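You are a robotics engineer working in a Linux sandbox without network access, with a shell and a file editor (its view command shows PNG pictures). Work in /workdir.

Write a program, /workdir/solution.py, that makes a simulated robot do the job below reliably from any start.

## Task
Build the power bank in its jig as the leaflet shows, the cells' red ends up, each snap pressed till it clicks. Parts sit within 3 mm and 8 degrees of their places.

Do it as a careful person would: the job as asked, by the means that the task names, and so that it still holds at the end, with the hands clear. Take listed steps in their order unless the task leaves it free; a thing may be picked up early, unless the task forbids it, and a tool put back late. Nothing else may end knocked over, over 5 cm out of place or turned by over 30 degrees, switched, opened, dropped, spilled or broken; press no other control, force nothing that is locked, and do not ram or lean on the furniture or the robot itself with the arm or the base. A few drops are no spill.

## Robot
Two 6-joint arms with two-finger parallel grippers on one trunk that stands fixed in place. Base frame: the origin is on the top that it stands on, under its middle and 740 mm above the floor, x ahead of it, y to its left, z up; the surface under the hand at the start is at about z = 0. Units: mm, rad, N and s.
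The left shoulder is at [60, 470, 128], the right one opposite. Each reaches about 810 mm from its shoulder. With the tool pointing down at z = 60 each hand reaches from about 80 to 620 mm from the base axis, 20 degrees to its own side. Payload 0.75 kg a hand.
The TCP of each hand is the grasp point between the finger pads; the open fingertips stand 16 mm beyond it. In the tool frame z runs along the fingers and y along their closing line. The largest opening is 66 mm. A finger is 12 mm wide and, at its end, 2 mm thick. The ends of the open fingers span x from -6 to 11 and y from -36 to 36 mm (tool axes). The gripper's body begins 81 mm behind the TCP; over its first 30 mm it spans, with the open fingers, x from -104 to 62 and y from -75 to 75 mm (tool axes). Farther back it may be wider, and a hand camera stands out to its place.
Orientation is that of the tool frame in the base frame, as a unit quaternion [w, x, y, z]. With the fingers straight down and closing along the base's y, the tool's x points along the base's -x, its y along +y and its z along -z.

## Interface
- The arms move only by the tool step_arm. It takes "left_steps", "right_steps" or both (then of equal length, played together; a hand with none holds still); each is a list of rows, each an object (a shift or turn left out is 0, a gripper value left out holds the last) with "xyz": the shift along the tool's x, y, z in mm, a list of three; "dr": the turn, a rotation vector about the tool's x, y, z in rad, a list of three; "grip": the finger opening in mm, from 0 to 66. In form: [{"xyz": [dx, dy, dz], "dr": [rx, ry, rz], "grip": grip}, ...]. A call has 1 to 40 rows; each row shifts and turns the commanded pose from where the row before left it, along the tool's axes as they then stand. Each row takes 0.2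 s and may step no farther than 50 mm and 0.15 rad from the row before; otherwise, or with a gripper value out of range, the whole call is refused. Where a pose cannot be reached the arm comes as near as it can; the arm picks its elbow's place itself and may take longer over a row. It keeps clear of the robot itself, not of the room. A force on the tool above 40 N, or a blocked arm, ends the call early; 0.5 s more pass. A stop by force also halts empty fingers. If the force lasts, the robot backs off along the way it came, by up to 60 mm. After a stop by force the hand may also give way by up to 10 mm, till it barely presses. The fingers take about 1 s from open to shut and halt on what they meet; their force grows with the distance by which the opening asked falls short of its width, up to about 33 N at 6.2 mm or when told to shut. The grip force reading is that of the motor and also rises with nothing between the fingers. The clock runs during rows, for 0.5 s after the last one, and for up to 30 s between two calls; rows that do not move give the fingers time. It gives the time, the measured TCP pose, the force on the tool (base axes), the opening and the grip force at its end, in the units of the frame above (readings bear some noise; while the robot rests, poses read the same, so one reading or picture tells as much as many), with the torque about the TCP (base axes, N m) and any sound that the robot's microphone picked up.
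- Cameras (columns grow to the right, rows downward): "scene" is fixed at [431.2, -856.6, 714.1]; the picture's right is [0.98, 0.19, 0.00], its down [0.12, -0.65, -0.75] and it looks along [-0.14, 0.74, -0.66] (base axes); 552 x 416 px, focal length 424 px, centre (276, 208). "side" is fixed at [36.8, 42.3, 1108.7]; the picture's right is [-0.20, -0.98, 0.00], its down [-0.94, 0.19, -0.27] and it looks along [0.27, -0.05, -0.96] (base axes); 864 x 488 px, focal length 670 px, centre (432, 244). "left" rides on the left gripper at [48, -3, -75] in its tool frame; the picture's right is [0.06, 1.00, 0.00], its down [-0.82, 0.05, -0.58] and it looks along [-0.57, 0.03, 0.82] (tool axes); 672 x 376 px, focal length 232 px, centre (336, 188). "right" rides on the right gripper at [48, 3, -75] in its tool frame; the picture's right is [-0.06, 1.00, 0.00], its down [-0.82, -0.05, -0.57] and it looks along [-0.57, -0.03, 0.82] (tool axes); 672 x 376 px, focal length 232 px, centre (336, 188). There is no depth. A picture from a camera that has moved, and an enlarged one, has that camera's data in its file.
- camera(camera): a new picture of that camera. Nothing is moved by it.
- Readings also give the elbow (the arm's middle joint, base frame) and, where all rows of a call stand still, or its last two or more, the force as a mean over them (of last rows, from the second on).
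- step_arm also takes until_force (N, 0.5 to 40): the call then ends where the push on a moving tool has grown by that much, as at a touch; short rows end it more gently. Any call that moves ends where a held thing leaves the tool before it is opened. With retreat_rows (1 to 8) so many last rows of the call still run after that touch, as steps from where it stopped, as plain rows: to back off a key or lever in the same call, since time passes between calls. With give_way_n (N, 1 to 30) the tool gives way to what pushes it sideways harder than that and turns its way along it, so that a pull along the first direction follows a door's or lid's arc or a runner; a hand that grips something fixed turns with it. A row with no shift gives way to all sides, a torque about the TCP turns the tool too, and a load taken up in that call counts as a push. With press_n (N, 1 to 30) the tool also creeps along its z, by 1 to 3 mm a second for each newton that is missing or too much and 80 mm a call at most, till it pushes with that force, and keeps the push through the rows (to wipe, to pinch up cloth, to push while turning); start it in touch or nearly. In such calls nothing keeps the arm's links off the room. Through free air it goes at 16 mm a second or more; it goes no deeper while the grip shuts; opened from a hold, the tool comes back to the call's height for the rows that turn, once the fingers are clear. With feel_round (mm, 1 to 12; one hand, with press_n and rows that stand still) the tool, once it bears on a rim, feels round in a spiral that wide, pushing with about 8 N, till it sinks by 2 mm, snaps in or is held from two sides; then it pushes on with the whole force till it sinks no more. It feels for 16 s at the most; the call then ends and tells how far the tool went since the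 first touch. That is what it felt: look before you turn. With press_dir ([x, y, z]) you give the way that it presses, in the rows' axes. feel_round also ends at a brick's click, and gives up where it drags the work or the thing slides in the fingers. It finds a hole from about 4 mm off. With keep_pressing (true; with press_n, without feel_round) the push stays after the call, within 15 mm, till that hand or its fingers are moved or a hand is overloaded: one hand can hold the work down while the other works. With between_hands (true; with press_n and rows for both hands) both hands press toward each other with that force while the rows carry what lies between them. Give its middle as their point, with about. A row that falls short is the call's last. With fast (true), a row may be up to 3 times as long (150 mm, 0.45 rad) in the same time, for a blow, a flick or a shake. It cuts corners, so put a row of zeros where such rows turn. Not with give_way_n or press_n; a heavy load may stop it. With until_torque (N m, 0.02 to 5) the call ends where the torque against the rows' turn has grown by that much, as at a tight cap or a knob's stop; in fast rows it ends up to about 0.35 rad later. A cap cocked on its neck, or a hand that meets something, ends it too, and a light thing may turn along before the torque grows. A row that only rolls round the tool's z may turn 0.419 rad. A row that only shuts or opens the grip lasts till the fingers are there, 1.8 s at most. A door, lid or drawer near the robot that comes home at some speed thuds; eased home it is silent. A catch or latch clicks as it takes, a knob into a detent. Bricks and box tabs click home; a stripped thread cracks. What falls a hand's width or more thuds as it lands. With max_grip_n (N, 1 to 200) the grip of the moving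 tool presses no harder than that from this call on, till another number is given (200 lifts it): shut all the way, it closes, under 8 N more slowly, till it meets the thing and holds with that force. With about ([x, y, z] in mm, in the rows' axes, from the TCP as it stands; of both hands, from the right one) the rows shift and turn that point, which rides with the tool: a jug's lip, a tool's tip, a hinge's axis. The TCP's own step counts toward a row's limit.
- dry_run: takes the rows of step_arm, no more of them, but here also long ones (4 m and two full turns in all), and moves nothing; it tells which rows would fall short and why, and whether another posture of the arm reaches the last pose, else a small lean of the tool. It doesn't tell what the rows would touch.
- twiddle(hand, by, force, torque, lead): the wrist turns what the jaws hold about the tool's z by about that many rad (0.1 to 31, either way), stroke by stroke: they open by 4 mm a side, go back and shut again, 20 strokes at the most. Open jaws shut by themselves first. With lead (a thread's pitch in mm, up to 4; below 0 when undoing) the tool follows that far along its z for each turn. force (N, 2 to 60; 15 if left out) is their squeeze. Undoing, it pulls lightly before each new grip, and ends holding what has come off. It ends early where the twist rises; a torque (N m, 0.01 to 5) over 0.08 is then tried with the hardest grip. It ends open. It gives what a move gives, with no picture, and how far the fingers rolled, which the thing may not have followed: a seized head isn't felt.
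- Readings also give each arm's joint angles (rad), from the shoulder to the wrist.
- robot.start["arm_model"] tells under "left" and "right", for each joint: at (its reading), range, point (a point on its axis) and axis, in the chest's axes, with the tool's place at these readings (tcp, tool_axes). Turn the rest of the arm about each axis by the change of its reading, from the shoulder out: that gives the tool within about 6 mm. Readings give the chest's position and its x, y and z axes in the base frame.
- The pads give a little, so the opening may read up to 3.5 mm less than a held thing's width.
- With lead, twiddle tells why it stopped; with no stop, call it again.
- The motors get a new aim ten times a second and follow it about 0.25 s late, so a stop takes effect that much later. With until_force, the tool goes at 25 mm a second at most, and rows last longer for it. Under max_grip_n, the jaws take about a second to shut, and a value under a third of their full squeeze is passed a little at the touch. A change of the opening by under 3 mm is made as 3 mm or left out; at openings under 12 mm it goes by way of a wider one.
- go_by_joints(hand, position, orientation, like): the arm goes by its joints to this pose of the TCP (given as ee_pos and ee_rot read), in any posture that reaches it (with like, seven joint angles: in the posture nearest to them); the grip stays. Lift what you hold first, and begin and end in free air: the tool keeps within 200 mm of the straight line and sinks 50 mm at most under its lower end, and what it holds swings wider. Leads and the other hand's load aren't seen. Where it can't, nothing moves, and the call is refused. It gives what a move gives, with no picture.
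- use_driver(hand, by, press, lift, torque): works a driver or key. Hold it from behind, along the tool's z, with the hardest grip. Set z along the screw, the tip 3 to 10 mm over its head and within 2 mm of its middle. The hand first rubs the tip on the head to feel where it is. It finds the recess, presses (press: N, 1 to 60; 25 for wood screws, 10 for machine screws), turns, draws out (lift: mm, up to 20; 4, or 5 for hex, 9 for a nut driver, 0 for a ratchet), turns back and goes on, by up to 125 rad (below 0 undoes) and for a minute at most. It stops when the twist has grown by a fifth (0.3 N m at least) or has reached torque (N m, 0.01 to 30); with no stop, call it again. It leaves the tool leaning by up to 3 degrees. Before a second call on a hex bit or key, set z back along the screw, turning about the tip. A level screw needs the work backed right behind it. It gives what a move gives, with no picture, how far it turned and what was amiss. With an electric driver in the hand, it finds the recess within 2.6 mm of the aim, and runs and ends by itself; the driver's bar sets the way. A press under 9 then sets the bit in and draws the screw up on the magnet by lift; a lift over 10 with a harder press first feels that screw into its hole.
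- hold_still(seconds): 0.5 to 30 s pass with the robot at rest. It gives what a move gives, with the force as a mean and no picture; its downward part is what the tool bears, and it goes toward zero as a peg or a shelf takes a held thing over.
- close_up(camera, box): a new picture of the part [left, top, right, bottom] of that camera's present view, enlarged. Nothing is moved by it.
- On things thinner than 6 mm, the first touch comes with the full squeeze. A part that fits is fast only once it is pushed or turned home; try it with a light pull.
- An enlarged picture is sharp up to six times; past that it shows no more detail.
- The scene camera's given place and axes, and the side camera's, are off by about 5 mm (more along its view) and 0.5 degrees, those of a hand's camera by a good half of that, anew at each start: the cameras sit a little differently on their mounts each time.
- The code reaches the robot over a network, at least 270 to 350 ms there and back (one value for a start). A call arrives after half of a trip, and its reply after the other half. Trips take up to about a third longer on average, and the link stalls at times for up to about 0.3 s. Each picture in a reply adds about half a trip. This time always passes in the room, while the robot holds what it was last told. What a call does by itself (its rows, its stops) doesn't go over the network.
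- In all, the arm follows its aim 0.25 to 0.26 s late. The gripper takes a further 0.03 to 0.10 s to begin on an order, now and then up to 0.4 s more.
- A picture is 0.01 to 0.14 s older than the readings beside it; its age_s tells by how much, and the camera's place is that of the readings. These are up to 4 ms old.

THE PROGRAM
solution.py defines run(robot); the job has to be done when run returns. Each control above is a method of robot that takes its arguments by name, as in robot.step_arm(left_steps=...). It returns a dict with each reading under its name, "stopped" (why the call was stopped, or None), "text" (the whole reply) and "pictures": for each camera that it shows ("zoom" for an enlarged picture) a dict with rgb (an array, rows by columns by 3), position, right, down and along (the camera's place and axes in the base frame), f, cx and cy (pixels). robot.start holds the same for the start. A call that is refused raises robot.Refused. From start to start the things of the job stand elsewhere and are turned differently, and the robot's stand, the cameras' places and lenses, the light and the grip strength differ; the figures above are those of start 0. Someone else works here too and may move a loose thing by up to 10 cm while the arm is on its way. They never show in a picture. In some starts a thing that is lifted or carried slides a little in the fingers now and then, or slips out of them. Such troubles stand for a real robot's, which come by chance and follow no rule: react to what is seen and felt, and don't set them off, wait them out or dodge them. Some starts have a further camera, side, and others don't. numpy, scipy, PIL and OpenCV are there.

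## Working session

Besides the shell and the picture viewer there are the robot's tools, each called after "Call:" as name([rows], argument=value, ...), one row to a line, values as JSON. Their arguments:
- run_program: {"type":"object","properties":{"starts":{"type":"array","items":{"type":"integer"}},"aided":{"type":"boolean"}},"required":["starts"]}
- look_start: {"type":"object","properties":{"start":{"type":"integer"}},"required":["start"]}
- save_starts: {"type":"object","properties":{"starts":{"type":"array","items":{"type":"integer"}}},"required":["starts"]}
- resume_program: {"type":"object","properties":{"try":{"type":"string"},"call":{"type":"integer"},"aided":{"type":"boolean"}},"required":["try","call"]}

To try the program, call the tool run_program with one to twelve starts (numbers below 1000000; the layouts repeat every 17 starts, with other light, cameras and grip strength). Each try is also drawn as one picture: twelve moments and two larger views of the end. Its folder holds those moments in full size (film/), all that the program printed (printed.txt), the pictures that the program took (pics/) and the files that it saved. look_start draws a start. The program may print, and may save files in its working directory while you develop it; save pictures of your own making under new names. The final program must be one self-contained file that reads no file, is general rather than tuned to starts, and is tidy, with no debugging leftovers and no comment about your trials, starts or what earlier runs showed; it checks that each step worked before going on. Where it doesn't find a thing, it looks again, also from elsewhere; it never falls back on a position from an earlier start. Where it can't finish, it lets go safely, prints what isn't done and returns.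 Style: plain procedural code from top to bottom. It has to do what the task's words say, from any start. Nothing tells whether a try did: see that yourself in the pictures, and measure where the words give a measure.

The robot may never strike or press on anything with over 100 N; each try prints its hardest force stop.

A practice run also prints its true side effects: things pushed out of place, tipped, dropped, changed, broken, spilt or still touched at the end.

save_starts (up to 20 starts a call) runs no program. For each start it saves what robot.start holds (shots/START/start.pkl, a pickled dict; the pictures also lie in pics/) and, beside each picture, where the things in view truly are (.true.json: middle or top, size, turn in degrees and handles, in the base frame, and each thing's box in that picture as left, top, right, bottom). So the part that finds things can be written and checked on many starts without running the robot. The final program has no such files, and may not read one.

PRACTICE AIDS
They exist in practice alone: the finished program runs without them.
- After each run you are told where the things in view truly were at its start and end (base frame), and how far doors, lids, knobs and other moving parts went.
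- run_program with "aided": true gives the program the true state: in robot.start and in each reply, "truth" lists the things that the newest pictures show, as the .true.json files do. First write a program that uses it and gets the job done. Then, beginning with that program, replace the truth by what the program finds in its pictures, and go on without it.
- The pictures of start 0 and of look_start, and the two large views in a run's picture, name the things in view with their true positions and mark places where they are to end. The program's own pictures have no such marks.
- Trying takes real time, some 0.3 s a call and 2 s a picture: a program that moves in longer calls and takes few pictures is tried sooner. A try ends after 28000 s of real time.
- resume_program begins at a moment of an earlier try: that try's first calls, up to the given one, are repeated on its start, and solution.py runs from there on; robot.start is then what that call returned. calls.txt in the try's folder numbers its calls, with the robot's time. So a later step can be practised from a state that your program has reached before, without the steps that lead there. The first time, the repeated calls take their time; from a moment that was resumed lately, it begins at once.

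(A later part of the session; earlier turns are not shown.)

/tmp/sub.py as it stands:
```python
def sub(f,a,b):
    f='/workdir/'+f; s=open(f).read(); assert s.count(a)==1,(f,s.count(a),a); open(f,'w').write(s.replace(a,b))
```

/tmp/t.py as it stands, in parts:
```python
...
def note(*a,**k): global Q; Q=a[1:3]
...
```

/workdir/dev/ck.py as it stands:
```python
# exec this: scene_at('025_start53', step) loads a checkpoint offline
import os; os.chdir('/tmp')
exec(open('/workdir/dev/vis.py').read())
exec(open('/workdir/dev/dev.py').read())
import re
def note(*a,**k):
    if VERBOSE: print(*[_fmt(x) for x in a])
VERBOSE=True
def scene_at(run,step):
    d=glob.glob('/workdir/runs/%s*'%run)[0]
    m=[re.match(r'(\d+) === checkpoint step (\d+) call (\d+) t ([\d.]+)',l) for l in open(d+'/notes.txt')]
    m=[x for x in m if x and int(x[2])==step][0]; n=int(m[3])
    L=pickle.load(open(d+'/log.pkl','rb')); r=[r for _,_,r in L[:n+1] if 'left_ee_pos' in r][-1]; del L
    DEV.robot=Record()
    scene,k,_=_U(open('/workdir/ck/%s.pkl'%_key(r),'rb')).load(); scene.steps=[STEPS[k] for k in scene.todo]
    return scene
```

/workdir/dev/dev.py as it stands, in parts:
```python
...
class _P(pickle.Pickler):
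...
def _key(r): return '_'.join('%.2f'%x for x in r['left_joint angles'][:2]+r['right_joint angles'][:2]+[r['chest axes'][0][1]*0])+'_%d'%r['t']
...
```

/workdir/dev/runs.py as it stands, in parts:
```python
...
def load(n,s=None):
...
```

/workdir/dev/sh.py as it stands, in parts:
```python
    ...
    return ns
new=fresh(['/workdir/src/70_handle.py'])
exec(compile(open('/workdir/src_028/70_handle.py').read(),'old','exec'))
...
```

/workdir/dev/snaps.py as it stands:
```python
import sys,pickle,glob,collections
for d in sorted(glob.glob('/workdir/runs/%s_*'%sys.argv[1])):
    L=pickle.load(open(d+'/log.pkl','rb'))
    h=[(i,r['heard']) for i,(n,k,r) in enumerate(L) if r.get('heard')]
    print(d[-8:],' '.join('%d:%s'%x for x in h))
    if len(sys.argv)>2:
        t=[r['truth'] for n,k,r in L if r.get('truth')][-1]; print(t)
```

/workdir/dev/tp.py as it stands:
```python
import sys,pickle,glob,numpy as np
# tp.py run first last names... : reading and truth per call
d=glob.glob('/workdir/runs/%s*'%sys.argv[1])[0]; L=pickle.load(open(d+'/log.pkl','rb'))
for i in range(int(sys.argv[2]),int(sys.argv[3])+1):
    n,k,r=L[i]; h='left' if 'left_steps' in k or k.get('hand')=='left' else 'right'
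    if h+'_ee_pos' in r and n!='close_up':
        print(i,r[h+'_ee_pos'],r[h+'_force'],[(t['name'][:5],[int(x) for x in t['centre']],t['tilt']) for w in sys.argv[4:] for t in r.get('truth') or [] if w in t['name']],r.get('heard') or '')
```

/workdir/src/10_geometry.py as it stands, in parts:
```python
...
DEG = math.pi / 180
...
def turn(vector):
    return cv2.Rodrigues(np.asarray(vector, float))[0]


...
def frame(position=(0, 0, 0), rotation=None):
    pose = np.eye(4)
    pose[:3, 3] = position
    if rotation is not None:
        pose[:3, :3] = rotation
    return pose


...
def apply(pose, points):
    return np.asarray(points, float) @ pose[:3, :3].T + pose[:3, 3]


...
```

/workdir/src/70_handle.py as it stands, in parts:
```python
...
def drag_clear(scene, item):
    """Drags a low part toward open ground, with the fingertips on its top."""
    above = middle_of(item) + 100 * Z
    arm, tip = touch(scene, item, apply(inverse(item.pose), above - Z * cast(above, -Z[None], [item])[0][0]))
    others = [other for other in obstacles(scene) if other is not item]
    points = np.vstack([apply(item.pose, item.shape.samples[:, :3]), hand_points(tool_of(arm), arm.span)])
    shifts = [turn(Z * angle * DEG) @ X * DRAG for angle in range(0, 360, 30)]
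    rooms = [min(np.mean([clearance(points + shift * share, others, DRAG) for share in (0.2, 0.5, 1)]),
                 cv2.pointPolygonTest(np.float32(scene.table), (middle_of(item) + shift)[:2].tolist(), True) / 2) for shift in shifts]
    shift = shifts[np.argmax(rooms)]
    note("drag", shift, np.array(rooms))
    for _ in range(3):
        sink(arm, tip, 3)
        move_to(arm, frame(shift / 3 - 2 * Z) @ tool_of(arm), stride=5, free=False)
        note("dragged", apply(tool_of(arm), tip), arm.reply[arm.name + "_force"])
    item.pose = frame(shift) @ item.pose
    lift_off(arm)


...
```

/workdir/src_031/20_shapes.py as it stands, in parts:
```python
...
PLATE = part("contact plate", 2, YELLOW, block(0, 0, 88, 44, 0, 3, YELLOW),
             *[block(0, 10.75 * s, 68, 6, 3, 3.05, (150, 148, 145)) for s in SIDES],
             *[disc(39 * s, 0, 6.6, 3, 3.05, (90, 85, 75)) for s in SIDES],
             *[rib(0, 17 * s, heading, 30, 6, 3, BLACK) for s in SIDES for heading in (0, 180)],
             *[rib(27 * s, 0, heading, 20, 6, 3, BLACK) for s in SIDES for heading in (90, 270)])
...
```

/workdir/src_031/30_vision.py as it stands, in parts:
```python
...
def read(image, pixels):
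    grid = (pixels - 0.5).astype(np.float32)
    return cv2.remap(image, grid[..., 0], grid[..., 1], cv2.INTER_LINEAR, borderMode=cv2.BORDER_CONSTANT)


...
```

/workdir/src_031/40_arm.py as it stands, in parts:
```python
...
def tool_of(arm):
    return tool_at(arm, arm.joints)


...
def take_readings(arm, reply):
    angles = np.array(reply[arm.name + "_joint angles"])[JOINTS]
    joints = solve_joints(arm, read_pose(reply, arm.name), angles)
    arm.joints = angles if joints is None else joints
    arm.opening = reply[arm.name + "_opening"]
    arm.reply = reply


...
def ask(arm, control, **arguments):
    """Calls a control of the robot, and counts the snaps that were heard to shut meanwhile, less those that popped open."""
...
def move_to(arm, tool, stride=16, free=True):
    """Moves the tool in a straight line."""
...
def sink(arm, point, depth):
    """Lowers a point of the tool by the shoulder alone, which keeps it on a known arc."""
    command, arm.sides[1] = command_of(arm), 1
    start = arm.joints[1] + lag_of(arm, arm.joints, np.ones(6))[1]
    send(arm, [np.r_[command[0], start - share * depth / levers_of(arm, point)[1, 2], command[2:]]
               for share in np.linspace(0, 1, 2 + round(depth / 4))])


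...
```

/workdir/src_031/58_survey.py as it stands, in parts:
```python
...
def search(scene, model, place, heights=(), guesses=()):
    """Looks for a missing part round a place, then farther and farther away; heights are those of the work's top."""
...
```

```bash
cd /workdir; grep -v "candidate.* 0\.[012]\| base " runs/032_start135/notes.txt | head -52 | cut -c1-150; grep -B9 -A6 "stopped in" runs/032_start135/notes.txt | cut -c1-130; python3 dev/snaps.py 032
```

```text
383 === checkpoint step 10 call 383 t 665.10 cpu 1
383 plan contact plate right 22.80 seat [22, 23] 0 2
387 sight contact plate 0.77 0.94 [ 1.1 -0.1 -0.3  0.1 -0.1  0.1] #1
387 flips [181.1  36.6]
389 sight contact plate 0.75 0.94 [ 0.1 -0.2 -0.4  0.2 -0.  -0.2] #2
392 gripped 42.80 44 [ 0.6 -0.1 -0.1] 32.70
394 held contact plate 0.92 275.86 [ 0.2 -0.1  0.   0.2 -0.2  0.3] 4.95 #3
394 plan contact plate right 20.69 seat [22] 0 2
396 held contact plate 0.86 250.67 [ 0.   0.   0.  -0.1  0.  -0. ] 4.80 #4
397 SETBACK the contact plate slipped out of the hand
405 candidate contact plate 0.75 [329.6  64.5  10.8] 20 #5
409 closer contact plate 0.74 [330.4  64.5  11.4] 20 #6
409 plan contact plate left 25.61 seat [23, 11] 2 5
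412 sight contact plate 0.79 0.94 [ 0.6 -0.2  0.8  0.4 -0.6  0. ] #7
412 flips [181.   39.3]
414 sight contact plate 0.72 0.92 [-0.2  0.3 -0.5 -0.1 -0.2  0.1] #8
419 gripped 42.80 44 [-0.  -0.5  1.3] 32.60
421 held contact plate 0.89 262.50 [-0.   0.   0.1 -0.1 -0.2  0. ] 1.29 #9
421 plan contact plate left 16.95 seat [11] 1 6
423 held contact plate 0.85 244.34 [-0.   0.   0.5  0.6 -0.4 -0.1] 1.27 #10
432 held contact plate 0.82 235.82 [-0.  -0.   0.1 -0.   0.   0. ] 0.54 #12
436 over [0.1 0.2 3.5] [2.5, -4.9, 0.9]
437 sunk [-0.4  1.8 -2.8] [-3.5, 3.9, -0.6] None
438 down [-1.3  1.   0.1] [0.8, 0.1, 2.9]
438 pressed [-1.3  1.   0.1] 0
442 seated 0.93 [-0.9 -1.  -0.1 -0.4 -0.1  0.2] #15
443 === checkpoint step 11 call 443 t 774.70 cpu 8
443 plan charging circuit right 21.17 seat [34, 34] 0 8
447 sight charging circuit 0.81 0.91 [ 0.1 -1.3 -3.5 -0.3  0.1  0.4] #16
447 flips [232.1   9.5   2.8  13.6]
449 sight charging circuit 0.74 0.90 [ 0.3 -0.5 -0.1 -0.  -0.  -0.1] #17
452 gripped 23.90 25 [1.  0.9 0.7] 32.70
454 held charging circuit 0.89 345.45 [-0.   0.1 -0.1  0.4  0.   0.5] 8.29 #18
454 plan charging circuit right 17.04 seat [34] 0 8
456 held charging circuit 0.86 327.50 [ 0.  -0.   0.   0.  -0.1 -0.1] 8.40 #19
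465 held charging circuit 0.86 319.06 [-0.  -0.   0.1 -0.1  0.  -0.1] 8.40 #21
473 over [0.5 0.  3.5] [1.5, 2.2, 0.3]
474 sunk [ 0.7  0.2 -0.8] [-2.8, -6.6, 3.7] None
474 down [0.7 0.2 1.2] [-2.8, -6.6, 3.7]
475   press 3 [ 0.2 -0.  -0.3] [-0.2, 1.9, 9.5] None None
476   press 7 [-0.  -1.5 -1.2] [0.3, 2.4, 11.2] snap None
477 pressed [ 0.3 -1.   0.2] 1
481 seated 0.89 [ 0.1  0.1  0.4 -0.2 -0.2  0.2] #24
482 === checkpoint step 12 call 482 t 846.20 cpu 12
482 plan torch emitter right 20.59 seat [23, 23] 1 14
485 sight torch emitter 0.83 0.87 [ 0.8 -1.2  0.8 -0.4  0.2  0. ] #25
485 flips [16.8  7.3]
488 sight torch emitter 0.83 0.90 [-0.1 -0.5  1.   0.4 -0.1  0.2] #26
492 gripped 10.60 12 [1.2 0.8 0.4] 33.10
494 held torch emitter 0.92 32.66 [-0.2 -0.1 -0.2  0.1 -0.   0.2] 7.42 #27
494 plan torch emitter right 18.46 seat [23] 1 14
496 held torch emitter 0.96 42.60 [ 0.1 -0.  -0.2 -0.  -0.   0. ] 7.54 #28
734 sight red knob 0.70 0.88 [-0.7 -0.9  0.3 -0.1 -0.  -0. ] #86
737 touch [0.6 0.9 2.6] [1.6, 1.4, 8.8]
738   press 3 [ 0.1 -0.2 -0.2] [0.8, -0.1, 9.1] None None
739   press 7 [-0.  -0.7 -0.7] [2.4, 6.8, 15.5] None None
740   press 11 [-0.4 -1.6 -0.5] [0.4, 1.3, 14.5] None None
741   press 15 [-0.3 -2.  -0.6] [3.9, 10.5, 21.7] None None
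742   press 19 [-0.4 -2.2 -0.7] [3.5, 10.3, 26.4] None None
743   press 23 [-0.3 -2.2 -0.7] [5.2, 14.2, 31.6] None None
744   press 27 [-0.4 -2.3 -0.8] [4.8, 12.7, 36.0] None None
745   press 32 [-0.8 -1.7  0.1] [-1.3, -1.8, 0.2] None stopped in row 3 (ri
750 base 0.88 164.79 [-1.3 -0.2 -0.2  0.4 -0.  -0.1] [ 0.1  0.   0.1  0.  -0.  -0.1] #87
751 seated 0.34 [ 0.9  1.2 -0.2 -0.2  0.1 -0. ] #88
751 SETBACK the red knob is not to be seen in its seat
758 candidate red knob 0.61 [270.7  55.2 113.1] 1 #89
762 closer red knob 0.65 [269.1  55.9 117.2] 20 #90
762 plan red knob left 20.55 seat [9, 11] 1 49
start135 94:snap 139:snap 170:snap 260:snap 316:snap 461:snap
```

```bash
cd /workdir && cat build.py; ls dev; cat dev/m1.py; grep -n "def note_checkpoint" -B12 -A22 dev/dev.py | cut -c1-170; awk '$1>=700' runs/032_start135/notes.txt | grep -v " base " | cut -c1-125 | sed -n '1,22p;37,100p'
```

```text
import sys,glob
parts=[open(f).read() for f in sorted(glob.glob('/workdir/src/*.py'))]
if len(sys.argv)>1: parts+=[open('/workdir/dev/'+n+'.py').read() for n in sys.argv[1:]]
open('/workdir/solution.py','w').write('\n'.join(p.rstrip('\n')+'\n' for p in parts))
__pycache__
aim.py
aim2.py
b1.py
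base.py
cal1.py
cal6.pkl
cal6b.pkl
calls.py
cap.py
cells.pkl
ck.py
dev.py
e1.py
e2.py
e3.py
e4.py
e5.py
e6.py
e7.py
e8.py
ends.py
fx.py
fx2.py
g0.py
gate.py
lags.py
lb.py
lb2.py
m1.py
m2.py
names.py
p1.py
p2.py
p6.pkl
pr.py
pv.py
rc.py
rect.py
rp.py
runs.py
s0.py
sb.sh
seat.py
sh.py
side.py
slips.py
snaps.py
st1.py
sub.py
sv.py
t1.py
t2.py
t3.py
t4.py
t5.py
t6.py
t7.py
tops.py
tp.py
tr.py
vis.py
z.py
def note_checkpoint(scene):
    play(scene.arms[0],[{}]); scene.todo=[[s.model is t.model and (s.seat==t.seat).all() for t in STEPS].index(True) for s in scene.steps]; steps=scene.steps; scene.steps=None; checkpoint(scene,17-len(steps)); scene.steps=steps
def main(robot):
    got=restore(robot)
    if got: scene,first=got; scene.steps=[STEPS[k] for k in scene.todo] if hasattr(scene,'todo') else STEPS[first:]
    else:
        scene=make_scene(robot); survey(scene)
    try:
        build(scene)
        print('ALL DONE'); note('ALL DONE')
    except Setback as e: print('FAILED',e); note('FAILED',e)
    finish(scene)
703 seated 0.99 [-0.1 -0.4  0.4 -0.1 -0.2 -0.3] #76
704 === checkpoint step 16 call 704 t 1244.00 cpu 39
704 plan red knob right 21.22 seat [25, 23] 1 41
708 sight red knob 0.92 0.97 [ 0.8  1.6 -0.4 -0.1  0.1 -0.2] #77
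708 flips [29.8 29.8]
710 sight red knob 0.89 0.97 [-0.   0.   0.3 -0.1  0.   0.2] #78
714 gripped 11.50 13 [ 0.  -0.6  0.5] 33.00
716 held red knob 0.90 28.70 [-1.  -0.1  0.4  0.1  0.1  0. ] 3.74 #79
716 plan red knob right 18.24 seat [23] 1 41
718 held red knob 0.88 27.33 [ 0.1 -0.  -0.3  0.   0.  -0. ] 2.51 #80
723 held red knob 0.88 27.33 [ 0.3  0.  -0.5 -0.1  0.   0. ] 2.74 #82
726 over [-0.4  0.4  3.9] [1.3, -0.1, 0.9]
727 sunk [-0.4  0.3 -1.9] [0.7, 0.3, 3.9] None
727 down [-0.4  0.3  0.1] [0.7, 0.3, 3.9]
727 pressed [-0.4  0.3  0.1] 0
731 seated 0.87 [ 1.7 -0.2 -2.   0.8 -0.8  0.1] #85
734 sight red knob 0.70 0.88 [-0.7 -0.9  0.3 -0.1 -0.  -0. ] #86
737 touch [0.6 0.9 2.6] [1.6, 1.4, 8.8]
738   press 3 [ 0.1 -0.2 -0.2] [0.8, -0.1, 9.1] None None
739   press 7 [-0.  -0.7 -0.7] [2.4, 6.8, 15.5] None None
740   press 11 [-0.4 -1.6 -0.5] [0.4, 1.3, 14.5] None None
741   press 15 [-0.3 -2.  -0.6] [3.9, 10.5, 21.7] None None
773 plan red knob left 17.48 seat [12] 0 49
775 held red knob 0.84 25.33 [ 0.4  0.  -1.   0.1  0.1  0. ] 2.50 #94
778 SETBACK the red knob slipped out of the hand
785 candidate red knob 0.60 [269.2  64.5 119. ] 1 #96
789 closer red knob 0.63 [270.1  64.5 120. ] 7 #97
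789 plan red knob left 19.56 seat [7, 0] 1 52
792 sight red knob 0.78 0.94 [-1.3 -1.7 -2.6 -0.6  0.1 -1. ] #98
792 flips [24.  24.1]
794 sight red knob 0.61 0.81 [ 0.6  0.1 -1.4  0.5  0.4  2.3] #99
797 gripped 11.50 13 [-0.1  0.5  0.3] 33.20
799 held red knob 0.78 24.00 [-0.6  0.   3.2 -0.2 -0.1 -0.4] 4.38 #100
799 SETBACK the red knob has slid to the fingertips
800 plan red knob left 32.41 [400. 300.   0.] [0] 0 53
802 held red knob 0.88 25.66 [-1.   0.   1.6 -0.  -0.  -0. ] 1.17 #101
804 held red knob 0.88 23.99 [-0.2 -0.   0.4 -0.   0.   0. ] 0 #102
807   press 2 [-0.7  0.7 -0.6] [-1.1, 0.2, 4.4] None None
808 set down [-0.6  0.3 -0.5] [-4.1, 1.9, 1.5]
810 plan red knob left 19.17 seat [0, 0] 1 54
813 sight red knob 0.80 0.88 [ 0.3 -0.  -0.8 -0.5 -1.2 -0.2] #103
813 flips [26.9 26.9]
815 sight red knob 0.72 0.95 [ 0.  -0.1 -0.  -0.2 -0.2 -0.3] #104
818 gripped 11.50 13 [ 0.1 -0.2 -0.1] 32.60
820 held red knob 0.91 28.42 [-0.3  0.1  0.5 -0.2 -0.  -0.2] 4.81 #105
820 plan red knob left 17.74 seat [0] 1 54
822 held red knob 0.90 27.97 [ 0.2 -0.  -0.2  0.  -0.  -0. ] 4.36 #106
827 held red knob 0.86 26.65 [ 0. -0.  0. -0. -0. -0.] 4.57 #108
828 over [-0.1  0.3  5. ] [4.8, -9.0, 0.6]
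829 sunk [ 0.  -0.3 -2.5] [-3.4, 5.2, 7.6] None
829 down [ 0.  -0.3 -0.5] [-3.4, 5.2, 7.6]
829 pressed [ 0.  -0.3 -0.5] 0
833 seated 0.98 [-0.6  0.1  2.4  1.7 -1.6 -0.1] #111
836 sight red knob 0.81 0.96 [-0.3 -0.2 -0.7 -0.1 -0.1  0. ] #112
841 touch [ 0.4  0.  -0.2] [-2.6, 4.0, 1.2]
842   press 3 [ 0.   0.1 -0.3] [0.1, -2.4, 7.4] None None
843   press 7 [-0.4  0.6 -1.4] [0.8, -4.3, 10.8] snap None
848 seated 0.97 [ 0.4  0.2 -0.6  1.2 -0.1 -0. ] #114
848 ALL DONE
```

```bash
cd /workdir && grep -n "def restore" -A14 dev/dev.py | cut -c1-190; grep -n "^def _key" -A3 dev/dev.py | cut -c1-190; grep -n "^def checkpoint" -A6 dev/dev.py | cut -c1-190; sed -n 405,412p runs/031_start135/calls.txt | cut -c1-120; sed -n 100,110p src/40_arm.py; tail -12 dev/dev.py | cut -c1-170
```

```text
43:def restore(robot):
44-    f='/workdir/ck/%s.pkl'%_key(robot.start)
45-    if robot.start['t']>1:
46-        if not os.path.exists(f):
47-            import glob; c=glob.glob(f.rsplit('_',1)[0]+'_*.pkl'); f=min(c,key=lambda g:abs(int(g.rsplit('_',1)[1][:-4])-robot.start['t']))
48-        scene,k,DEV.first=_U(open(f,'rb')).load()
49-        for o,d in [(scene,dict(shunned=[],busy=None,phantoms=[]))]+[(a,dict(hold=None,width=0.,span=66.,snaps=0,bite=0.)) for a in scene.arms]:
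50-            for n,v in d.items(): vars(o).setdefault(n,v)
51-        return scene,k
52-def run(robot):
53-    DEV.robot=robot=base.Log(robot); t0=time.time()
54-    try: main(robot)
55-    except Exception: traceback.print_exc(file=DEV.out); print(traceback.format_exc()[-300:])
56-    finally: robot.save(); DEV.out.flush(); print('wall',round(time.time()-t0),'cpu',round(time.process_time()))
42:def _key(r): return '_'.join('%.2f'%x for x in r['left_joint angles'][:2]+r['right_joint angles'][:2]+[r['chest axes'][0][1]*0])+'_%d'%r['t']
43-def restore(robot):
44-    f='/workdir/ck/%s.pkl'%_key(robot.start)
45-    if robot.start['t']>1:
37:def checkpoint(scene,k):
38-    key='%.1f_%.1f_%.1f'%(*scene.arms[0].reply['left_ee_pos'][:1],*scene.arms[0].reply['right_ee_pos'][:2])
39-    last=[r for n,kw,r in DEV.robot.log if 'left_ee_pos' in r][-1]; n=len(DEV.robot.log)-1+DEV.first
40-    os.makedirs('/workdir/ck',exist_ok=True)
41-    _P(open('/workdir/ck/%s.pkl'%_key(last),'wb')).dump((scene,k,n)); note('=== checkpoint step',k,'call',n,'t',last['t'],'cpu',round(time.process_time()))
42-def _key(r): return '_'.join('%.2f'%x for x in r['left_joint angles'][:2]+r['right_joint angles'][:2]+[r['chest axes'][0][1]*0])+'_%d'%r['t']
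43-def restore(robot):
405 712.2 s close_up
406 716.1 s step_arm
407 716.4 s close_up
408 720.2 s step_arm
409 720.5 s close_up
410 723.5 s step_arm
411 725.7 s step_arm
412 728.8 s step_arm
        raise Setback("the %s arm does not reach there" % arm.name)
    return joints


def take_readings(arm, reply):
    angles = np.array(reply[arm.name + "_joint angles"])[JOINTS]
    joints = solve_joints(arm, read_pose(reply, arm.name), angles)
    arm.joints = angles if joints is None else joints
    arm.opening = reply[arm.name + "_opening"]
    arm.reply = reply

    if robot.start['t']>1:
        if not os.path.exists(f):
            import glob; c=glob.glob(f.rsplit('_',1)[0]+'_*.pkl'); f=min(c,key=lambda g:abs(int(g.rsplit('_',1)[1][:-4])-robot.start['t']))
        scene,k,DEV.first=_U(open(f,'rb')).load()
        for o,d in [(scene,dict(shunned=[],busy=None,phantoms=[]))]+[(a,dict(hold=None,width=0.,span=66.,snaps=0,bite=0.)) for a in scene.arms]:
            for n,v in d.items(): vars(o).setdefault(n,v)
        return scene,k
def run(robot):
    DEV.robot=robot=base.Log(robot); t0=time.time()
    try: main(robot)
    except Exception: traceback.print_exc(file=DEV.out); print(traceback.format_exc()[-300:])
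    finally: robot.save(); DEV.out.flush(); print('wall',round(time.time()-t0),'cpu',round(time.process_time()))
```

```bash
cd /workdir && export OPENBLAS_NUM_THREADS=1 && cat > dev/mkck.py <<'EOF'
exec(open('/workdir/dev/ck.py').read())
scene=scene_at('031_start135',10)
L=pickle.load(open('/workdir/runs/031_start135/log.pkl','rb')); r=L[408][2]
for arm in scene.arms: take_readings(arm,r); arm.command=None
it=[i for i in scene.loose if i.shape is PLATE][0]
R=turn(Y*10*DEG)@turn(Z*-91*DEG); it.pose=frame(np.array([334,76.9,9.3])-R@PLATE.middle,R)
scene.steps=None
_P(open('/workdir/ck/%s.pkl'%_key(r),'wb')).dump((scene,10,408)); print(_key(r))
EOF
python3 dev/mkck.py
```

```text
1.03_0.28_-0.00_-0.52_0.00_720
```

Call:
resume_program(try="031_start135", call=408, aided=true)

```text
start 135: the program ran to its end; ended at 720 s after 0 calls; force stops 0; side effects: none; picture: runs/033_start135/film.png
truly, at the start (base frame, mm): round cell middle [205.0, 206.0, 33.0], turned 27.0 degrees; round cell middle [364.0, 177.0, 33.0], turned -171.0 degrees; round cell middle [123.0, -35.0, 33.0], turned 49.0 degrees; round cell middle [373.0, 235.0, 33.0], turned -82.0 degrees; round cell middle [403.0, 185.0, 33.0], turned -57.0 degrees; round cell middle [161.0, 279.0, 33.0], turned 69.0 degrees; round cell middle [148.0, 86.0, 33.0], turned -43.0 degrees; round cell middle [373.0, 354.0, 33.0], turned -18.0 degrees; lower cell spacer middle [457.0, 368.0, 13.0], turned -80.0 degrees; upper cell spacer middle [423.0, 75.0, 11.0], turned 90.0 degrees; contact plate middle [337.0, -95.0, 14.0], turned -90.0 degrees; charging circuit middle [163.0, -240.0, 8.0], turned -20.0 degrees; charge display middle [264.0, -63.0, 18.0], turned -90.0 degrees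; torch emitter middle [263.0, -113.0, 18.0], turned -90.0 degrees; blue sleeve middle [483.0, -229.0, 28.0], turned -110.0 degrees; top cap middle [337.0, -214.0, 14.0], turned -90.0 degrees
truly, at the end (base frame, mm): lower cell spacer middle [265.0, 99.0, 23.0], turned -90.0 degrees; upper cell spacer middle [265.0, 99.0, 74.0], turned 90.0 degrees; contact plate middle [330.0, 69.0, 7.0], turned -91.0 degrees; charging circuit middle [163.0, -240.0, 8.0], turned -20.0 degrees; charge display middle [264.0, -63.0, 18.0], turned -90.0 degrees; torch emitter middle [263.0, -113.0, 18.0], turned -90.0 degrees; blue sleeve middle [483.0, -229.0, 28.0], turned -110.0 degrees; top cap middle [337.0, -214.0, 14.0], turned -90.0 degrees; power knob middle [263.0, -158.0, 16.0], turned -90.0 degrees; bottom cap middle [265.0, 100.0, 13.0], turned -90.0 degrees; electronics board middle [301.0, -154.0, 6.0], turned -90.0 degrees; cell stand middle [255.0, 335.0, 9.0], turned -90.0 degrees; power bank leaflet middle [620.0, 142.0, 133.0], turned -90.0 degrees
t glob; c=glob.glob(f.rsplit('_',1)[0]+'_*.pkl'); f=min(c,key=lambda g:abs(int(g.rsplit('_',1)[1][:-4])-robot.start['t']))
                                                             ~~~^^^^^^^^^^^^^^^^^^^^^^^^^^^^^^^^^^^^^^^^^^^^^^^^^^^^^^^^^^^^^^^^^^^
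ValueError: min() iterable argument is empty

wall 0 cpu 1
```

```bash
cd /workdir && export OPENBLAS_NUM_THREADS=1 && sed -i "s#runs/031_start135/log.pkl','rb')); r=L\[408\]\[2\]#runs/033_start135/log.pkl','rb')); r=L[0][2]#; s/\[334,76.9,9.3\]/[336,67,9.3]/" dev/mkck.py && python3 dev/mkck.py
```

```text
1.04_0.28_-0.00_-0.52_0.00_719
```

Call:
resume_program(try="031_start135", call=408, aided=true)

```text
start 135: the program ran to its end; ended at 2049 s after 701 calls; force stops 1, the hardest at 43 N; side effects: none; picture: runs/034_start135/film.png
truly, at the start (base frame, mm): round cell middle [205.0, 206.0, 33.0], turned 27.0 degrees; round cell middle [364.0, 177.0, 33.0], turned -171.0 degrees; round cell middle [123.0, -35.0, 33.0], turned 49.0 degrees; round cell middle [373.0, 235.0, 33.0], turned -82.0 degrees; round cell middle [403.0, 185.0, 33.0], turned -57.0 degrees; round cell middle [161.0, 279.0, 33.0], turned 69.0 degrees; round cell middle [148.0, 86.0, 33.0], turned -43.0 degrees; round cell middle [373.0, 354.0, 33.0], turned -18.0 degrees; lower cell spacer middle [457.0, 368.0, 13.0], turned -80.0 degrees; upper cell spacer middle [423.0, 75.0, 11.0], turned 90.0 degrees; contact plate middle [337.0, -95.0, 14.0], turned -90.0 degrees; charging circuit middle [163.0, -240.0, 8.0], turned -20.0 degrees; charge display middle [264.0, -63.0, 18.0], turned -90.0 degrees; torch emitter middle [263.0, -113.0, 18.0], turned -90.0 degrees; blue sleeve middle [483.0, -229.0, 28.0], turned -110.0 degrees; top cap middle [337.0, -214.0, 14.0], turned -90.0 degrees
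truly, at the end (base frame, mm): round cell middle [275.0, 67.0, 42.0], turned 77.0 degrees; round cell middle [275.0, 110.0, 42.0], turned -99.0 degrees; round cell middle [275.0, 88.0, 42.0], turned -71.0 degrees; round cell middle [275.0, 131.0, 42.0], turned 50.0 degrees; lower cell spacer middle [264.0, 99.0, 23.0], turned -90.0 degrees; upper cell spacer middle [264.0, 99.0, 74.0], turned 90.0 degrees; contact plate middle [264.0, 99.0, 80.0], turned -90.0 degrees; charging circuit middle [264.0, 99.0, 89.0], turned -90.0 degrees; charge display middle [271.0, 86.0, 89.0], turned -89.0 degrees; torch emitter middle [252.0, 80.0, 89.0], turned -90.0 degrees; blue sleeve middle [265.0, 100.0, 58.0], turned -90.0 degrees; top cap middle [265.0, 100.0, 102.0], turned -91.0 degrees; power knob middle [264.0, 64.0, 112.0], turned -158.0 degrees; cell stand middle [255.0, 335.0, 9.0], turned -90.0 degrees; electronics board middle [301.0, -154.0, 6.0], turned -90.0 degrees; shell carton middle [635.0, 550.0, 65.0], turned -85.0 degrees
ALL DONE
wall 1497 cpu 121
```

```bash
cd /workdir && grep "SETBACK\|drag\|touch\|closer\|checkpoint\|stopped\|plan contact" runs/034_start135/notes.txt | cut -c1-170 | head -70
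```

```text
409 === checkpoint step 10 call 409 t 720.50 cpu 1
409 SETBACK there is no way to move the contact plate
420 closer contact plate 0.61 [335.7  66.    8.4] 12 #2
420 SETBACK there is no way to move the contact plate
430 closer contact plate 0.46 [336.2  66.2   9.1] 12 #4
430 SETBACK there is no way to move the contact plate
437 touch [1.3 0.7 0.9] [0.9, 0.5, 3.8]
437 drag [45.  0.  0.] [15.4 12.   6.5  2.2 -3.2 -5.  -6.5 -4.3 -2.8  3.   7.3 12.4]
439 dragged [352.7  67.6   8.8] [-6.0, 8.0, 0.1]
441 dragged [368.5  68.4   9.1] [-7.1, 7.0, 0.6]
443 dragged [385.8  69.5   9.8] [-6.8, 7.1, 0.0]
457 closer contact plate 0.44 [336.2  66.    8.2] 12 #7
457 plan contact plate left 33.34 seat [12, 0] 2 12
471 SETBACK the fingers do not get round the contact plate
483 closer contact plate 0.35 [335.7  66.3   8.1] 12 #11
491 closer contact plate 0.33 [336.   66.1   8. ] 12 #13
601 SETBACK the contact plate is not to be found
612 closer contact plate 0.78 [335.9  65.9   8.1] 12 #15
612 plan contact plate left 35.84 seat [16, 11] 2 52
622 plan contact plate left 16.83 seat [11] 1 52
642 === checkpoint step 11 call 642 t 1204.50 cpu 54
678 === checkpoint step 12 call 678 t 1267.00 cpu 58
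713 touch [-0.5 -0.8 -0. ] [-2.8, -9.6, 1.4]
723 === checkpoint step 13 call 723 t 1339.70 cpu 63
765 touch [ 0.4 -1.5  0.2] [-2.8, 4.0, 2.0]
774 === checkpoint step 14 call 774 t 1429.00 cpu 68
850 SETBACK the sleeve does not go home
861 closer sleeve 0.61 [274.9  93.7  62.5] 0 #75
922 === checkpoint step 15 call 922 t 1706.30 cpu 95
936 SETBACK the top cap has slid to the fingertips
938 SETBACK the top cap slipped out of the hand
950 closer top cap 0.87 [174.7  38.1   7.2] 0 #94
994 touch [0.5 1.2 0.6] [-1.0, 0.9, 8.5]
1002 === checkpoint step 16 call 1002 t 1860.80 cpu 107
1051 touch [1.2 1.6 1. ] [0.5, 2.0, 5.8]
1059   press 32 [ 0.7 -1.8  0.1] [1.5, 3.4, 0.6] None stopped in row 2 (ri
1065 SETBACK the red knob is not to be seen in its seat
1076 closer red knob 0.68 [268.8  56.  117.6] 22 #124
```

```bash
cd /workdir && export OPENBLAS_NUM_THREADS=1 && cat > /tmp/e.py <<'EOF'
exec(open('/workdir/dev/sub.py').read())
f='src/70_handle.py'
sub(f,'''    for _ in range(3):
        sink(arm, tip, 3)
        move_to(arm, frame(shift / 3 - 2 * Z) @ tool_of(arm), stride=5, free=False)
        note("dragged", apply(tool_of(arm), tip), arm.reply[arm.name + "_force"])
''','''    wipe(arm, shift, 3)
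    note("dragged", apply(tool_of(arm), tip), arm.reply[arm.name + "_force"])
''')
open('/workdir/src/40_arm.py','a').write('''

def wipe(arm, shift, force):
    """Slides the tool sideways while it bears down with a force."""
    axes = tool_of(arm)[:3, :3]
    rows = [{}] * 5 + [{"xyz": (shift @ axes / 20).tolist()}] * 20
    reply = ask(arm, "step_arm", press_n=force, press_dir=(-Z @ axes).tolist(), **{arm.name + "_steps": rows})
    take_readings(arm, reply)
    arm.command = None
''')
EOF
python3 /tmp/e.py; python3 dev/names.py; python3 build.py dev m1; awk '$1>=1002 && $1<=1066' runs/034_start135/notes.txt | cut -c1-135; python3 dev/tp.py 034_start135 $((1030-408)) $((1062-408)) knob top | cut -c1-170
```

```text
undefined []
unused ['run', 'run'] dup ['_m', '_rec', 'run', 'TRAY']
1002 === checkpoint step 16 call 1002 t 1860.80 cpu 107
1002 plan red knob right 21.22 seat [25, 23] 1 109
1006 sight red knob 0.91 0.97 [ 0.9  1.9 -0.1 -0.2  0.1 -0.2] #107
1006 flips [28.9 28.8]
1008 sight red knob 0.87 0.96 [-0.3  0.  -0.1 -0.1  0.1  0.6] #108
1011 gripped 11.50 13 [ 0.7 -0.5  0.2] 33.30
1013 held red knob 0.90 28.03 [-0.8 -0.1  0.5  0.1  0.1  0.4] 4.07 #109
1013 plan red knob right 18.44 seat [23] 1 109
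1015 held red knob 0.89 27.65 [ 0.1 -0.  -0.3  0.   0.1 -0. ] 2.89 #110
1017 base 0.93 192.49 [-0.2 -0.4 -0.3  0.1 -0.1  0. ] [ 0.1 -0.1  0.1  0.  -0.   0. ] #111
1020 held red knob 0.89 28.33 [ 0.3  0.  -0.5 -0.   0.   0. ] 3.37 #112
1021 base 0.90 330.19 [ 0.1  0.1 -0.1 -0.  -0.1 -0.1] [ 0.1 -0.1  0.2  0.1 -0.   0. ] #113
1025 over [0.4 0.3 7. ] [1.6, 5.2, 1.2]
1026 sunk [ 0.6  1.3 -0.8] [0.8, 2.9, 3.7] None
1029 held red knob 0.89 28.33 [ 0.   0.  -0.1  0.   0.1 -0. ] 4.60 #114
1030 base 0.70 262.84 [-0.1 -0.  -0.2 -0.2  0.1  0.2] [ 0.   0.  -0.   0.1 -0.  -0.1] #115
1032 over [0.6 0.1 2.4] [1.4, 5.2, 0.2]
1033 sunk [ 0.5 -1.7 -2.3] [-3.6, -8.2, 2.6] None
1036 held red knob 0.90 28.66 [-0.   0.   0.   0.   0.1 -0. ] 4.67 #116
1037 base 0.91 348.79 [-0.1 -0.   0.1  0.1  0.   0. ] [ 0.1 -0.1  0.1  0.  -0.  -0.1] #117
1039 over [-0.5  0.2  4.8] [1.7, 3.6, 1.3]
1040 sunk [-0.2 -0.7 -2.4] [-2.7, -6.3, 2.0] None
1040 down [-0.2 -0.7 -0.4] [-2.7, -6.3, 2.0]
1040 pressed [-0.2 -0.7 -0.4] 0
1043 base 0.95 148.76 [-0.4  0.5  0.   0.1 -0.1  0. ] [ 0.3  0.1 -0.2 -0.  -0.  -0.2] #118
1044 seated 0.95 [ 1.8  0.1 -0.3  0.1 -0.5  0.3] #119
1047 sight red knob 0.77 0.89 [-0.3 -0.4 -0.1 -0.  -0.   0. ] #120
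1051 touch [1.2 1.6 1. ] [0.5, 2.0, 5.8]
1052   press 3 [ 0.1 -0.  -0.1] [-2.1, -3.6, 5.4] None None
1053   press 7 [ 0.7 -1.7 -0.8] [-1.1, -1.8, 9.9] None None
1054   press 11 [ 0.5 -1.8 -1. ] [0.6, -1.0, 17.4] None None
1055   press 15 [ 0.4 -1.9 -1.1] [2.6, 3.4, 22.0] None None
1056   press 19 [-0.  -2.4 -1.1] [0.1, -2.5, 23.1] None None
1057   press 23 [ 0.1 -2.2 -1.2] [2.7, 3.5, 29.7] None None
1058   press 27 [ 0.  -2.4 -1.3] [3.4, 4.4, 39.5] None None
1059   press 32 [ 0.7 -1.8  0.1] [1.5, 3.4, 0.6] None stopped in row 2 (ri
1064 base 0.90 169.22 [-0.3 -0.3 -0.2  0.2 -0.2 -0.2] [ 0.1 -0.1  0.2  0.  -0.  -0.1] #121
1065 seated 0.30 [ 0.8  1.  -0.1 -0.5  0.  -0. ] #122
1065 SETBACK the red knob is not to be seen in its seat
623 [264.3, 62.4, 130.3] [0.4, 2.9, 0.5] [('power', [264, 62, 118], 1), ('top c', [265, 99, 102], 0)] 
624 [265.5, 62.7, 130.1] [1.4, 5.2, 0.2] [('power', [265, 62, 118], 1), ('top c', [265, 99, 102], 0)] 
625 [265.5, 61.0, 125.4] [-3.6, -8.2, 2.6] [('power', [265, 60, 113], 2), ('top c', [265, 99, 102], 0)] 
626 [265.9, 62.7, 140.3] [2.3, 1.2, -3.6] [('power', [266, 62, 128], 1), ('top c', [265, 100, 102], 0)] 
627 [264.8, 62.7, 135.0] [4.2, 11.1, 0.2] [('power', [265, 62, 123], 1), ('top c', [265, 100, 102], 0)] 
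630 [266.3, 61.6, 133.3] [2.7, 7.1, 2.1] [('power', [266, 61, 121], 1), ('top c', [265, 100, 102], 0)] 
631 [264.3, 62.4, 132.7] [1.7, 3.6, 1.3] [('power', [264, 62, 120], 1), ('top c', [265, 100, 102], 0)] 
632 [264.7, 61.7, 125.6] [-2.7, -6.3, 2.0] [('power', [264, 61, 114], 2), ('top c', [265, 100, 102], 0)] 
633 [265.7, 61.7, 125.5] [2.2, 4.0, 1.2] [('power', [265, 61, 113], 1), ('top c', [265, 100, 102], 0)] 
634 [260.8, 44.8, 168.5] [0.6, 2.8, -3.7] [('power', [265, 61, 113], 1), ('top c', [265, 100, 102], 0)] 
637 [265.7, 61.5, 158.5] [-4.2, -10.8, -3.1] [('power', [265, 61, 113], 1), ('top c', [265, 100, 102], 0)] 
638 [266.2, 61.8, 158.7] [1.3, 3.5, 2.1] [('power', [265, 61, 113], 1), ('top c', [265, 100, 102], 0)] 
640 [266.7, 61.2, 158.1] [1.5, 3.1, 0.8] [('power', [265, 61, 113], 1), ('top c', [265, 100, 102], 0)] 
641 [267.0, 62.6, 133.3] [0.3, 2.0, 3.4] [('power', [265, 61, 113], 1), ('top c', [265, 100, 102], 0)] 
642 [266.0, 63.7, 135.9] [0.5, 0.8, 0.1] [('power', [265, 60, 113], 8), ('top c', [265, 100, 102], 0)] 
643 [267.0, 65.4, 131.9] [0.5, 2.0, 5.8] [('power', [265, 60, 113], 12), ('top c', [265, 100, 102], 0)] 
644 [267.1, 65.4, 131.8] [-2.1, -3.6, 5.4] [('power', [265, 60, 113], 11), ('top c', [265, 100, 102], 0)] 
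645 [267.7, 63.8, 131.1] [-1.1, -1.8, 9.9] [('power', [265, 58, 113], 12), ('top c', [265, 100, 102], 0)] 
646 [267.5, 63.8, 130.9] [0.6, -1.0, 17.4] [('power', [265, 58, 113], 12), ('top c', [265, 100, 102], 0)] 
647 [267.3, 63.7, 130.8] [2.6, 3.4, 22.0] [('power', [265, 58, 113], 13), ('top c', [265, 100, 102], 0)] 
648 [266.9, 63.3, 130.8] [0.1, -2.5, 23.1] [('power', [264, 57, 112], 11), ('top c', [265, 99, 102], 0)] 
649 [267.0, 63.4, 130.7] [2.7, 3.5, 29.7] [('power', [264, 57, 113], 13), ('top c', [265, 99, 102], 0)] 
650 [266.8, 63.3, 130.6] [3.4, 4.4, 39.5] [('power', [264, 57, 112], 13), ('top c', [265, 99, 102], 0)] 
651 [267.4, 63.8, 132.0] [1.5, 3.4, 0.6] [('power', [265, 57, 113], 12), ('top c', [265, 99, 102], 0)] 
652 [267.1, 64.0, 131.7] [0.8, 1.2, 5.3] [('power', [265, 57, 113], 12), ('top c', [265, 99, 102], 0)] 
653 [267.4, 63.8, 131.8] [-3.6, -5.7, 0.5] [('power', [265, 57, 113], 14), ('top c', [265, 99, 102], 0)] 
654 [267.3, 65.4, 168.1] [0.1, -1.3, -4.7] [('power', [265, 57, 113], 12), ('top c', [265, 100, 102], 0)] 
```

```bash
cd /workdir && cat > dev/kn.py <<'EOF'
import sys,glob,re,math,collections
O=collections.defaultdict(list)
for f in sorted(sum([glob.glob('/workdir/runs/%s_*/notes.txt'%b) for b in sys.argv[1:]],[])):
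    cur=None; off=None; rec=None; run=f.split('start')[1].split('/')[0]
    for l in open(f):
        w=l.split()
        if len(w)>3 and w[1]=='plan': cur=w[3]; arm=w[4]
        if cur not in('knob','emitter','display') or len(w)<2: continue
        v=lambda: [float(x) for x in re.search(r'\[(.*?)\]',l).group(1).split()]
        if w[1]=='seated': off=v(); rec=None
        if w[1]=='touch' and off: rec=[round(math.hypot(*off[:2]),1),'?',run]; O[cur].append(rec)
        if w[1]=='press' and rec: rec[1]=w[2]+('' if 'snap' in l else 'FAIL')
for k,v in O.items(): print(k,len(v),' '.join('%s:%s%s'%(a,b,'(%s)'%r if 'F' in b else '') for a,b,r in sorted(v)))
EOF
python3 dev/kn.py 026 027 028 030 031 032 034
```

```text
emitter 33 0.0:11 0.1:11 0.1:11 0.2:15 0.2:7 0.3:11 0.3:3 0.3:7 0.3:7 0.4:11 0.4:11 0.4:11 0.4:15 0.4:15 0.4:15 0.4:23 0.4:3 0.4:7 0.4:7 0.5:11 0.5:15 0.6:11 0.6:11 0.6:15 0.7:15 0.7:15 0.7:7 0.8:11 0.8:15 0.8:7 0.8:7 1.0:15 1.1:7
display 38 0.1:11 0.1:11 0.1:11 0.1:3 0.1:7 0.1:7 0.1:7 0.2:11 0.2:11 0.2:7 0.2:7 0.2:7 0.2:7 0.2:7 0.3:11 0.3:11 0.3:11 0.3:7 0.3:7 0.3:7 0.4:11 0.4:7 0.4:7 0.5:11 0.5:7 0.6:15 0.6:3 0.6:7 0.6:7 0.6:7 0.6:7 0.6:7 0.7:11 0.7:7 0.9:11 1.0:7 1.1:11 1.1:11
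knob 47 0.2:7 0.3:19 0.3:7 0.3:7 0.4:7 0.4:7 0.5:? 0.6:11 0.6:7 0.6:7 0.6:7 0.7:11 0.8:11 0.8:19 0.8:? 0.9:11 0.9:11 0.9:11 0.9:19 0.9:19 0.9:7 1.0:11 1.0:11 1.0:15 1.0:23 1.0:27 1.0:7 1.1:11 1.1:11 1.1:7 1.2:3 1.2:7 1.2:7 1.3:11 1.3:11 1.3:11 1.3:11 1.4:11 1.4:15 1.4:19 1.5:19 1.5:7 1.6:11 1.6:15 1.7:32FAIL(135) 1.8:32FAIL(135) 2.0:27
```

Call:
resume_program(try="031_start135", call=408, aided=true)

```text
start 135: the program ran to its end; ended at 1429 s after 392 calls; force stops 0; side effects: none; picture: runs/035_start135/film.png
truly, at the start (base frame, mm): round cell middle [205.0, 206.0, 33.0], turned 27.0 degrees; round cell middle [364.0, 177.0, 33.0], turned -171.0 degrees; round cell middle [123.0, -35.0, 33.0], turned 49.0 degrees; round cell middle [373.0, 235.0, 33.0], turned -82.0 degrees; round cell middle [403.0, 185.0, 33.0], turned -57.0 degrees; round cell middle [161.0, 279.0, 33.0], turned 69.0 degrees; round cell middle [148.0, 86.0, 33.0], turned -43.0 degrees; round cell middle [373.0, 354.0, 33.0], turned -18.0 degrees; lower cell spacer middle [457.0, 368.0, 13.0], turned -80.0 degrees; upper cell spacer middle [423.0, 75.0, 11.0], turned 90.0 degrees; contact plate middle [337.0, -95.0, 14.0], turned -90.0 degrees; charging circuit middle [163.0, -240.0, 8.0], turned -20.0 degrees; charge display middle [264.0, -63.0, 18.0], turned -90.0 degrees; torch emitter middle [263.0, -113.0, 18.0], turned -90.0 degrees; blue sleeve middle [483.0, -229.0, 28.0], turned -110.0 degrees; top cap middle [337.0, -214.0, 14.0], turned -90.0 degrees
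truly, at the end (base frame, mm): round cell middle [276.0, 67.0, 42.0], turned 78.0 degrees; round cell middle [275.0, 110.0, 42.0], turned -98.0 degrees; round cell middle [275.0, 89.0, 42.0], turned -70.0 degrees; round cell middle [275.0, 132.0, 42.0], turned 49.0 degrees; lower cell spacer middle [265.0, 100.0, 23.0], turned -90.0 degrees; upper cell spacer middle [265.0, 100.0, 74.0], turned 90.0 degrees; contact plate middle [265.0, 100.0, 80.0], turned -90.0 degrees; charging circuit middle [265.0, 100.0, 89.0], turned -89.0 degrees; charge display middle [272.0, 87.0, 89.0], turned -88.0 degrees; torch emitter middle [254.0, 81.0, 89.0], turned -91.0 degrees; blue sleeve middle [264.0, 100.0, 58.0], turned -90.0 degrees; top cap middle [264.0, 99.0, 102.0], turned -90.0 degrees; power knob middle [264.0, 63.0, 112.0], turned -91.0 degrees; cell stand middle [255.0, 335.0, 9.0], turned -90.0 degrees; electronics board middle [301.0, -154.0, 6.0], turned -90.0 degrees; shell carton middle [635.0, 550.0, 65.0], turned -85.0 degrees
ALL DONE
wall 871 cpu 51
```

```bash
cd /workdir; grep "SETBACK\|drag\|touch\|closer\|checkpoint\|stopped\|plan contact\|DONE" runs/035_start135/notes.txt | cut -c1-160 | head -40; python3 dev/tp.py 035_start135 27 36 contact | cut -c1-150; python3 dev/snaps.py 035
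```

```text
409 === checkpoint step 10 call 409 t 720.50 cpu 1
409 SETBACK there is no way to move the contact plate
420 closer contact plate 0.61 [335.9  66.    8.2] 12 #2
420 SETBACK there is no way to move the contact plate
430 closer contact plate 0.45 [336.3  65.9   8.7] 12 #4
430 SETBACK there is no way to move the contact plate
436 touch [-0.9 -0.2  0.4] [-3.7, 5.5, 2.6]
436 drag [45.  0.  0.] [14.9 12.   6.8  2.5 -3.5 -6.2 -6.9 -4.8 -2.8  2.8  7.4 12.2]
437 dragged [377.4  62.3   5.8] [-8.3, 8.2, 6.4]
452 closer contact plate 0.61 [375.4  61.1   4.9] 0 #7
452 plan contact plate left 19.90 seat [0, 0] 0 11
470 plan contact plate left 17.42 seat [0] 2 11
492 === checkpoint step 11 call 492 t 878.30 cpu 13
533 === checkpoint step 12 call 533 t 954.00 cpu 18
565 touch [-0.8  1.  -0. ] [0.1, 2.8, 7.8]
575 === checkpoint step 13 call 575 t 1021.80 cpu 24
613 === checkpoint step 14 call 613 t 1086.00 cpu 28
685 touch [-0.6  0.1  1. ] [-1.9, 2.8, 6.1]
696 === checkpoint step 15 call 696 t 1238.50 cpu 39
744 touch [ 0.6 -0.4  0.5] [-2.3, 6.5, 2.2]
753 === checkpoint step 16 call 753 t 1342.60 cpu 46
795 ALL DONE
27 [335.6, 75.0, 30.4] [0.4, -0.7, 3.0] [('conta', [330, 69, 7], 12)] 
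28 [334.6, 76.1, 23.1] [-3.7, 5.5, 2.6] [('conta', [330, 69, 7], 12)] 
29 [376.4, 73.5, 18.9] [-8.3, 8.2, 6.4] [('conta', [369, 64, 2], 0)] 
30 [376.4, 73.6, 18.8] [0.4, 0.3, 6.7] [('conta', [369, 64, 2], 0)] 
31 [376.5, 74.3, 52.5] [2.0, -1.4, -3.9] [('conta', [369, 64, 2], 0)] 
32 [376.6, 74.4, 52.9] [0.9, -0.8, -0.1] [('conta', [369, 64, 2], 0)] 
33 [376.5, 74.5, 52.9] [0.9, -1.3, 0.6] [('conta', [369, 64, 2], 0)] 
34 [382.5, 78.2, 95.9] [0.6, -0.7, -4.8] [('conta', [369, 64, 2], 0)] 
35 [384.1, 79.3, 113.3] [0.8, -0.6, -3.7] [('conta', [369, 64, 2], 0)] 
36 [384.2, 79.4, 113.7] [-0.4, -1.2, 0.0] [('conta', [369, 64, 2], 0)] 
start135 119:snap 161:snap 200:snap 282:snap 339:snap 382:snap
```

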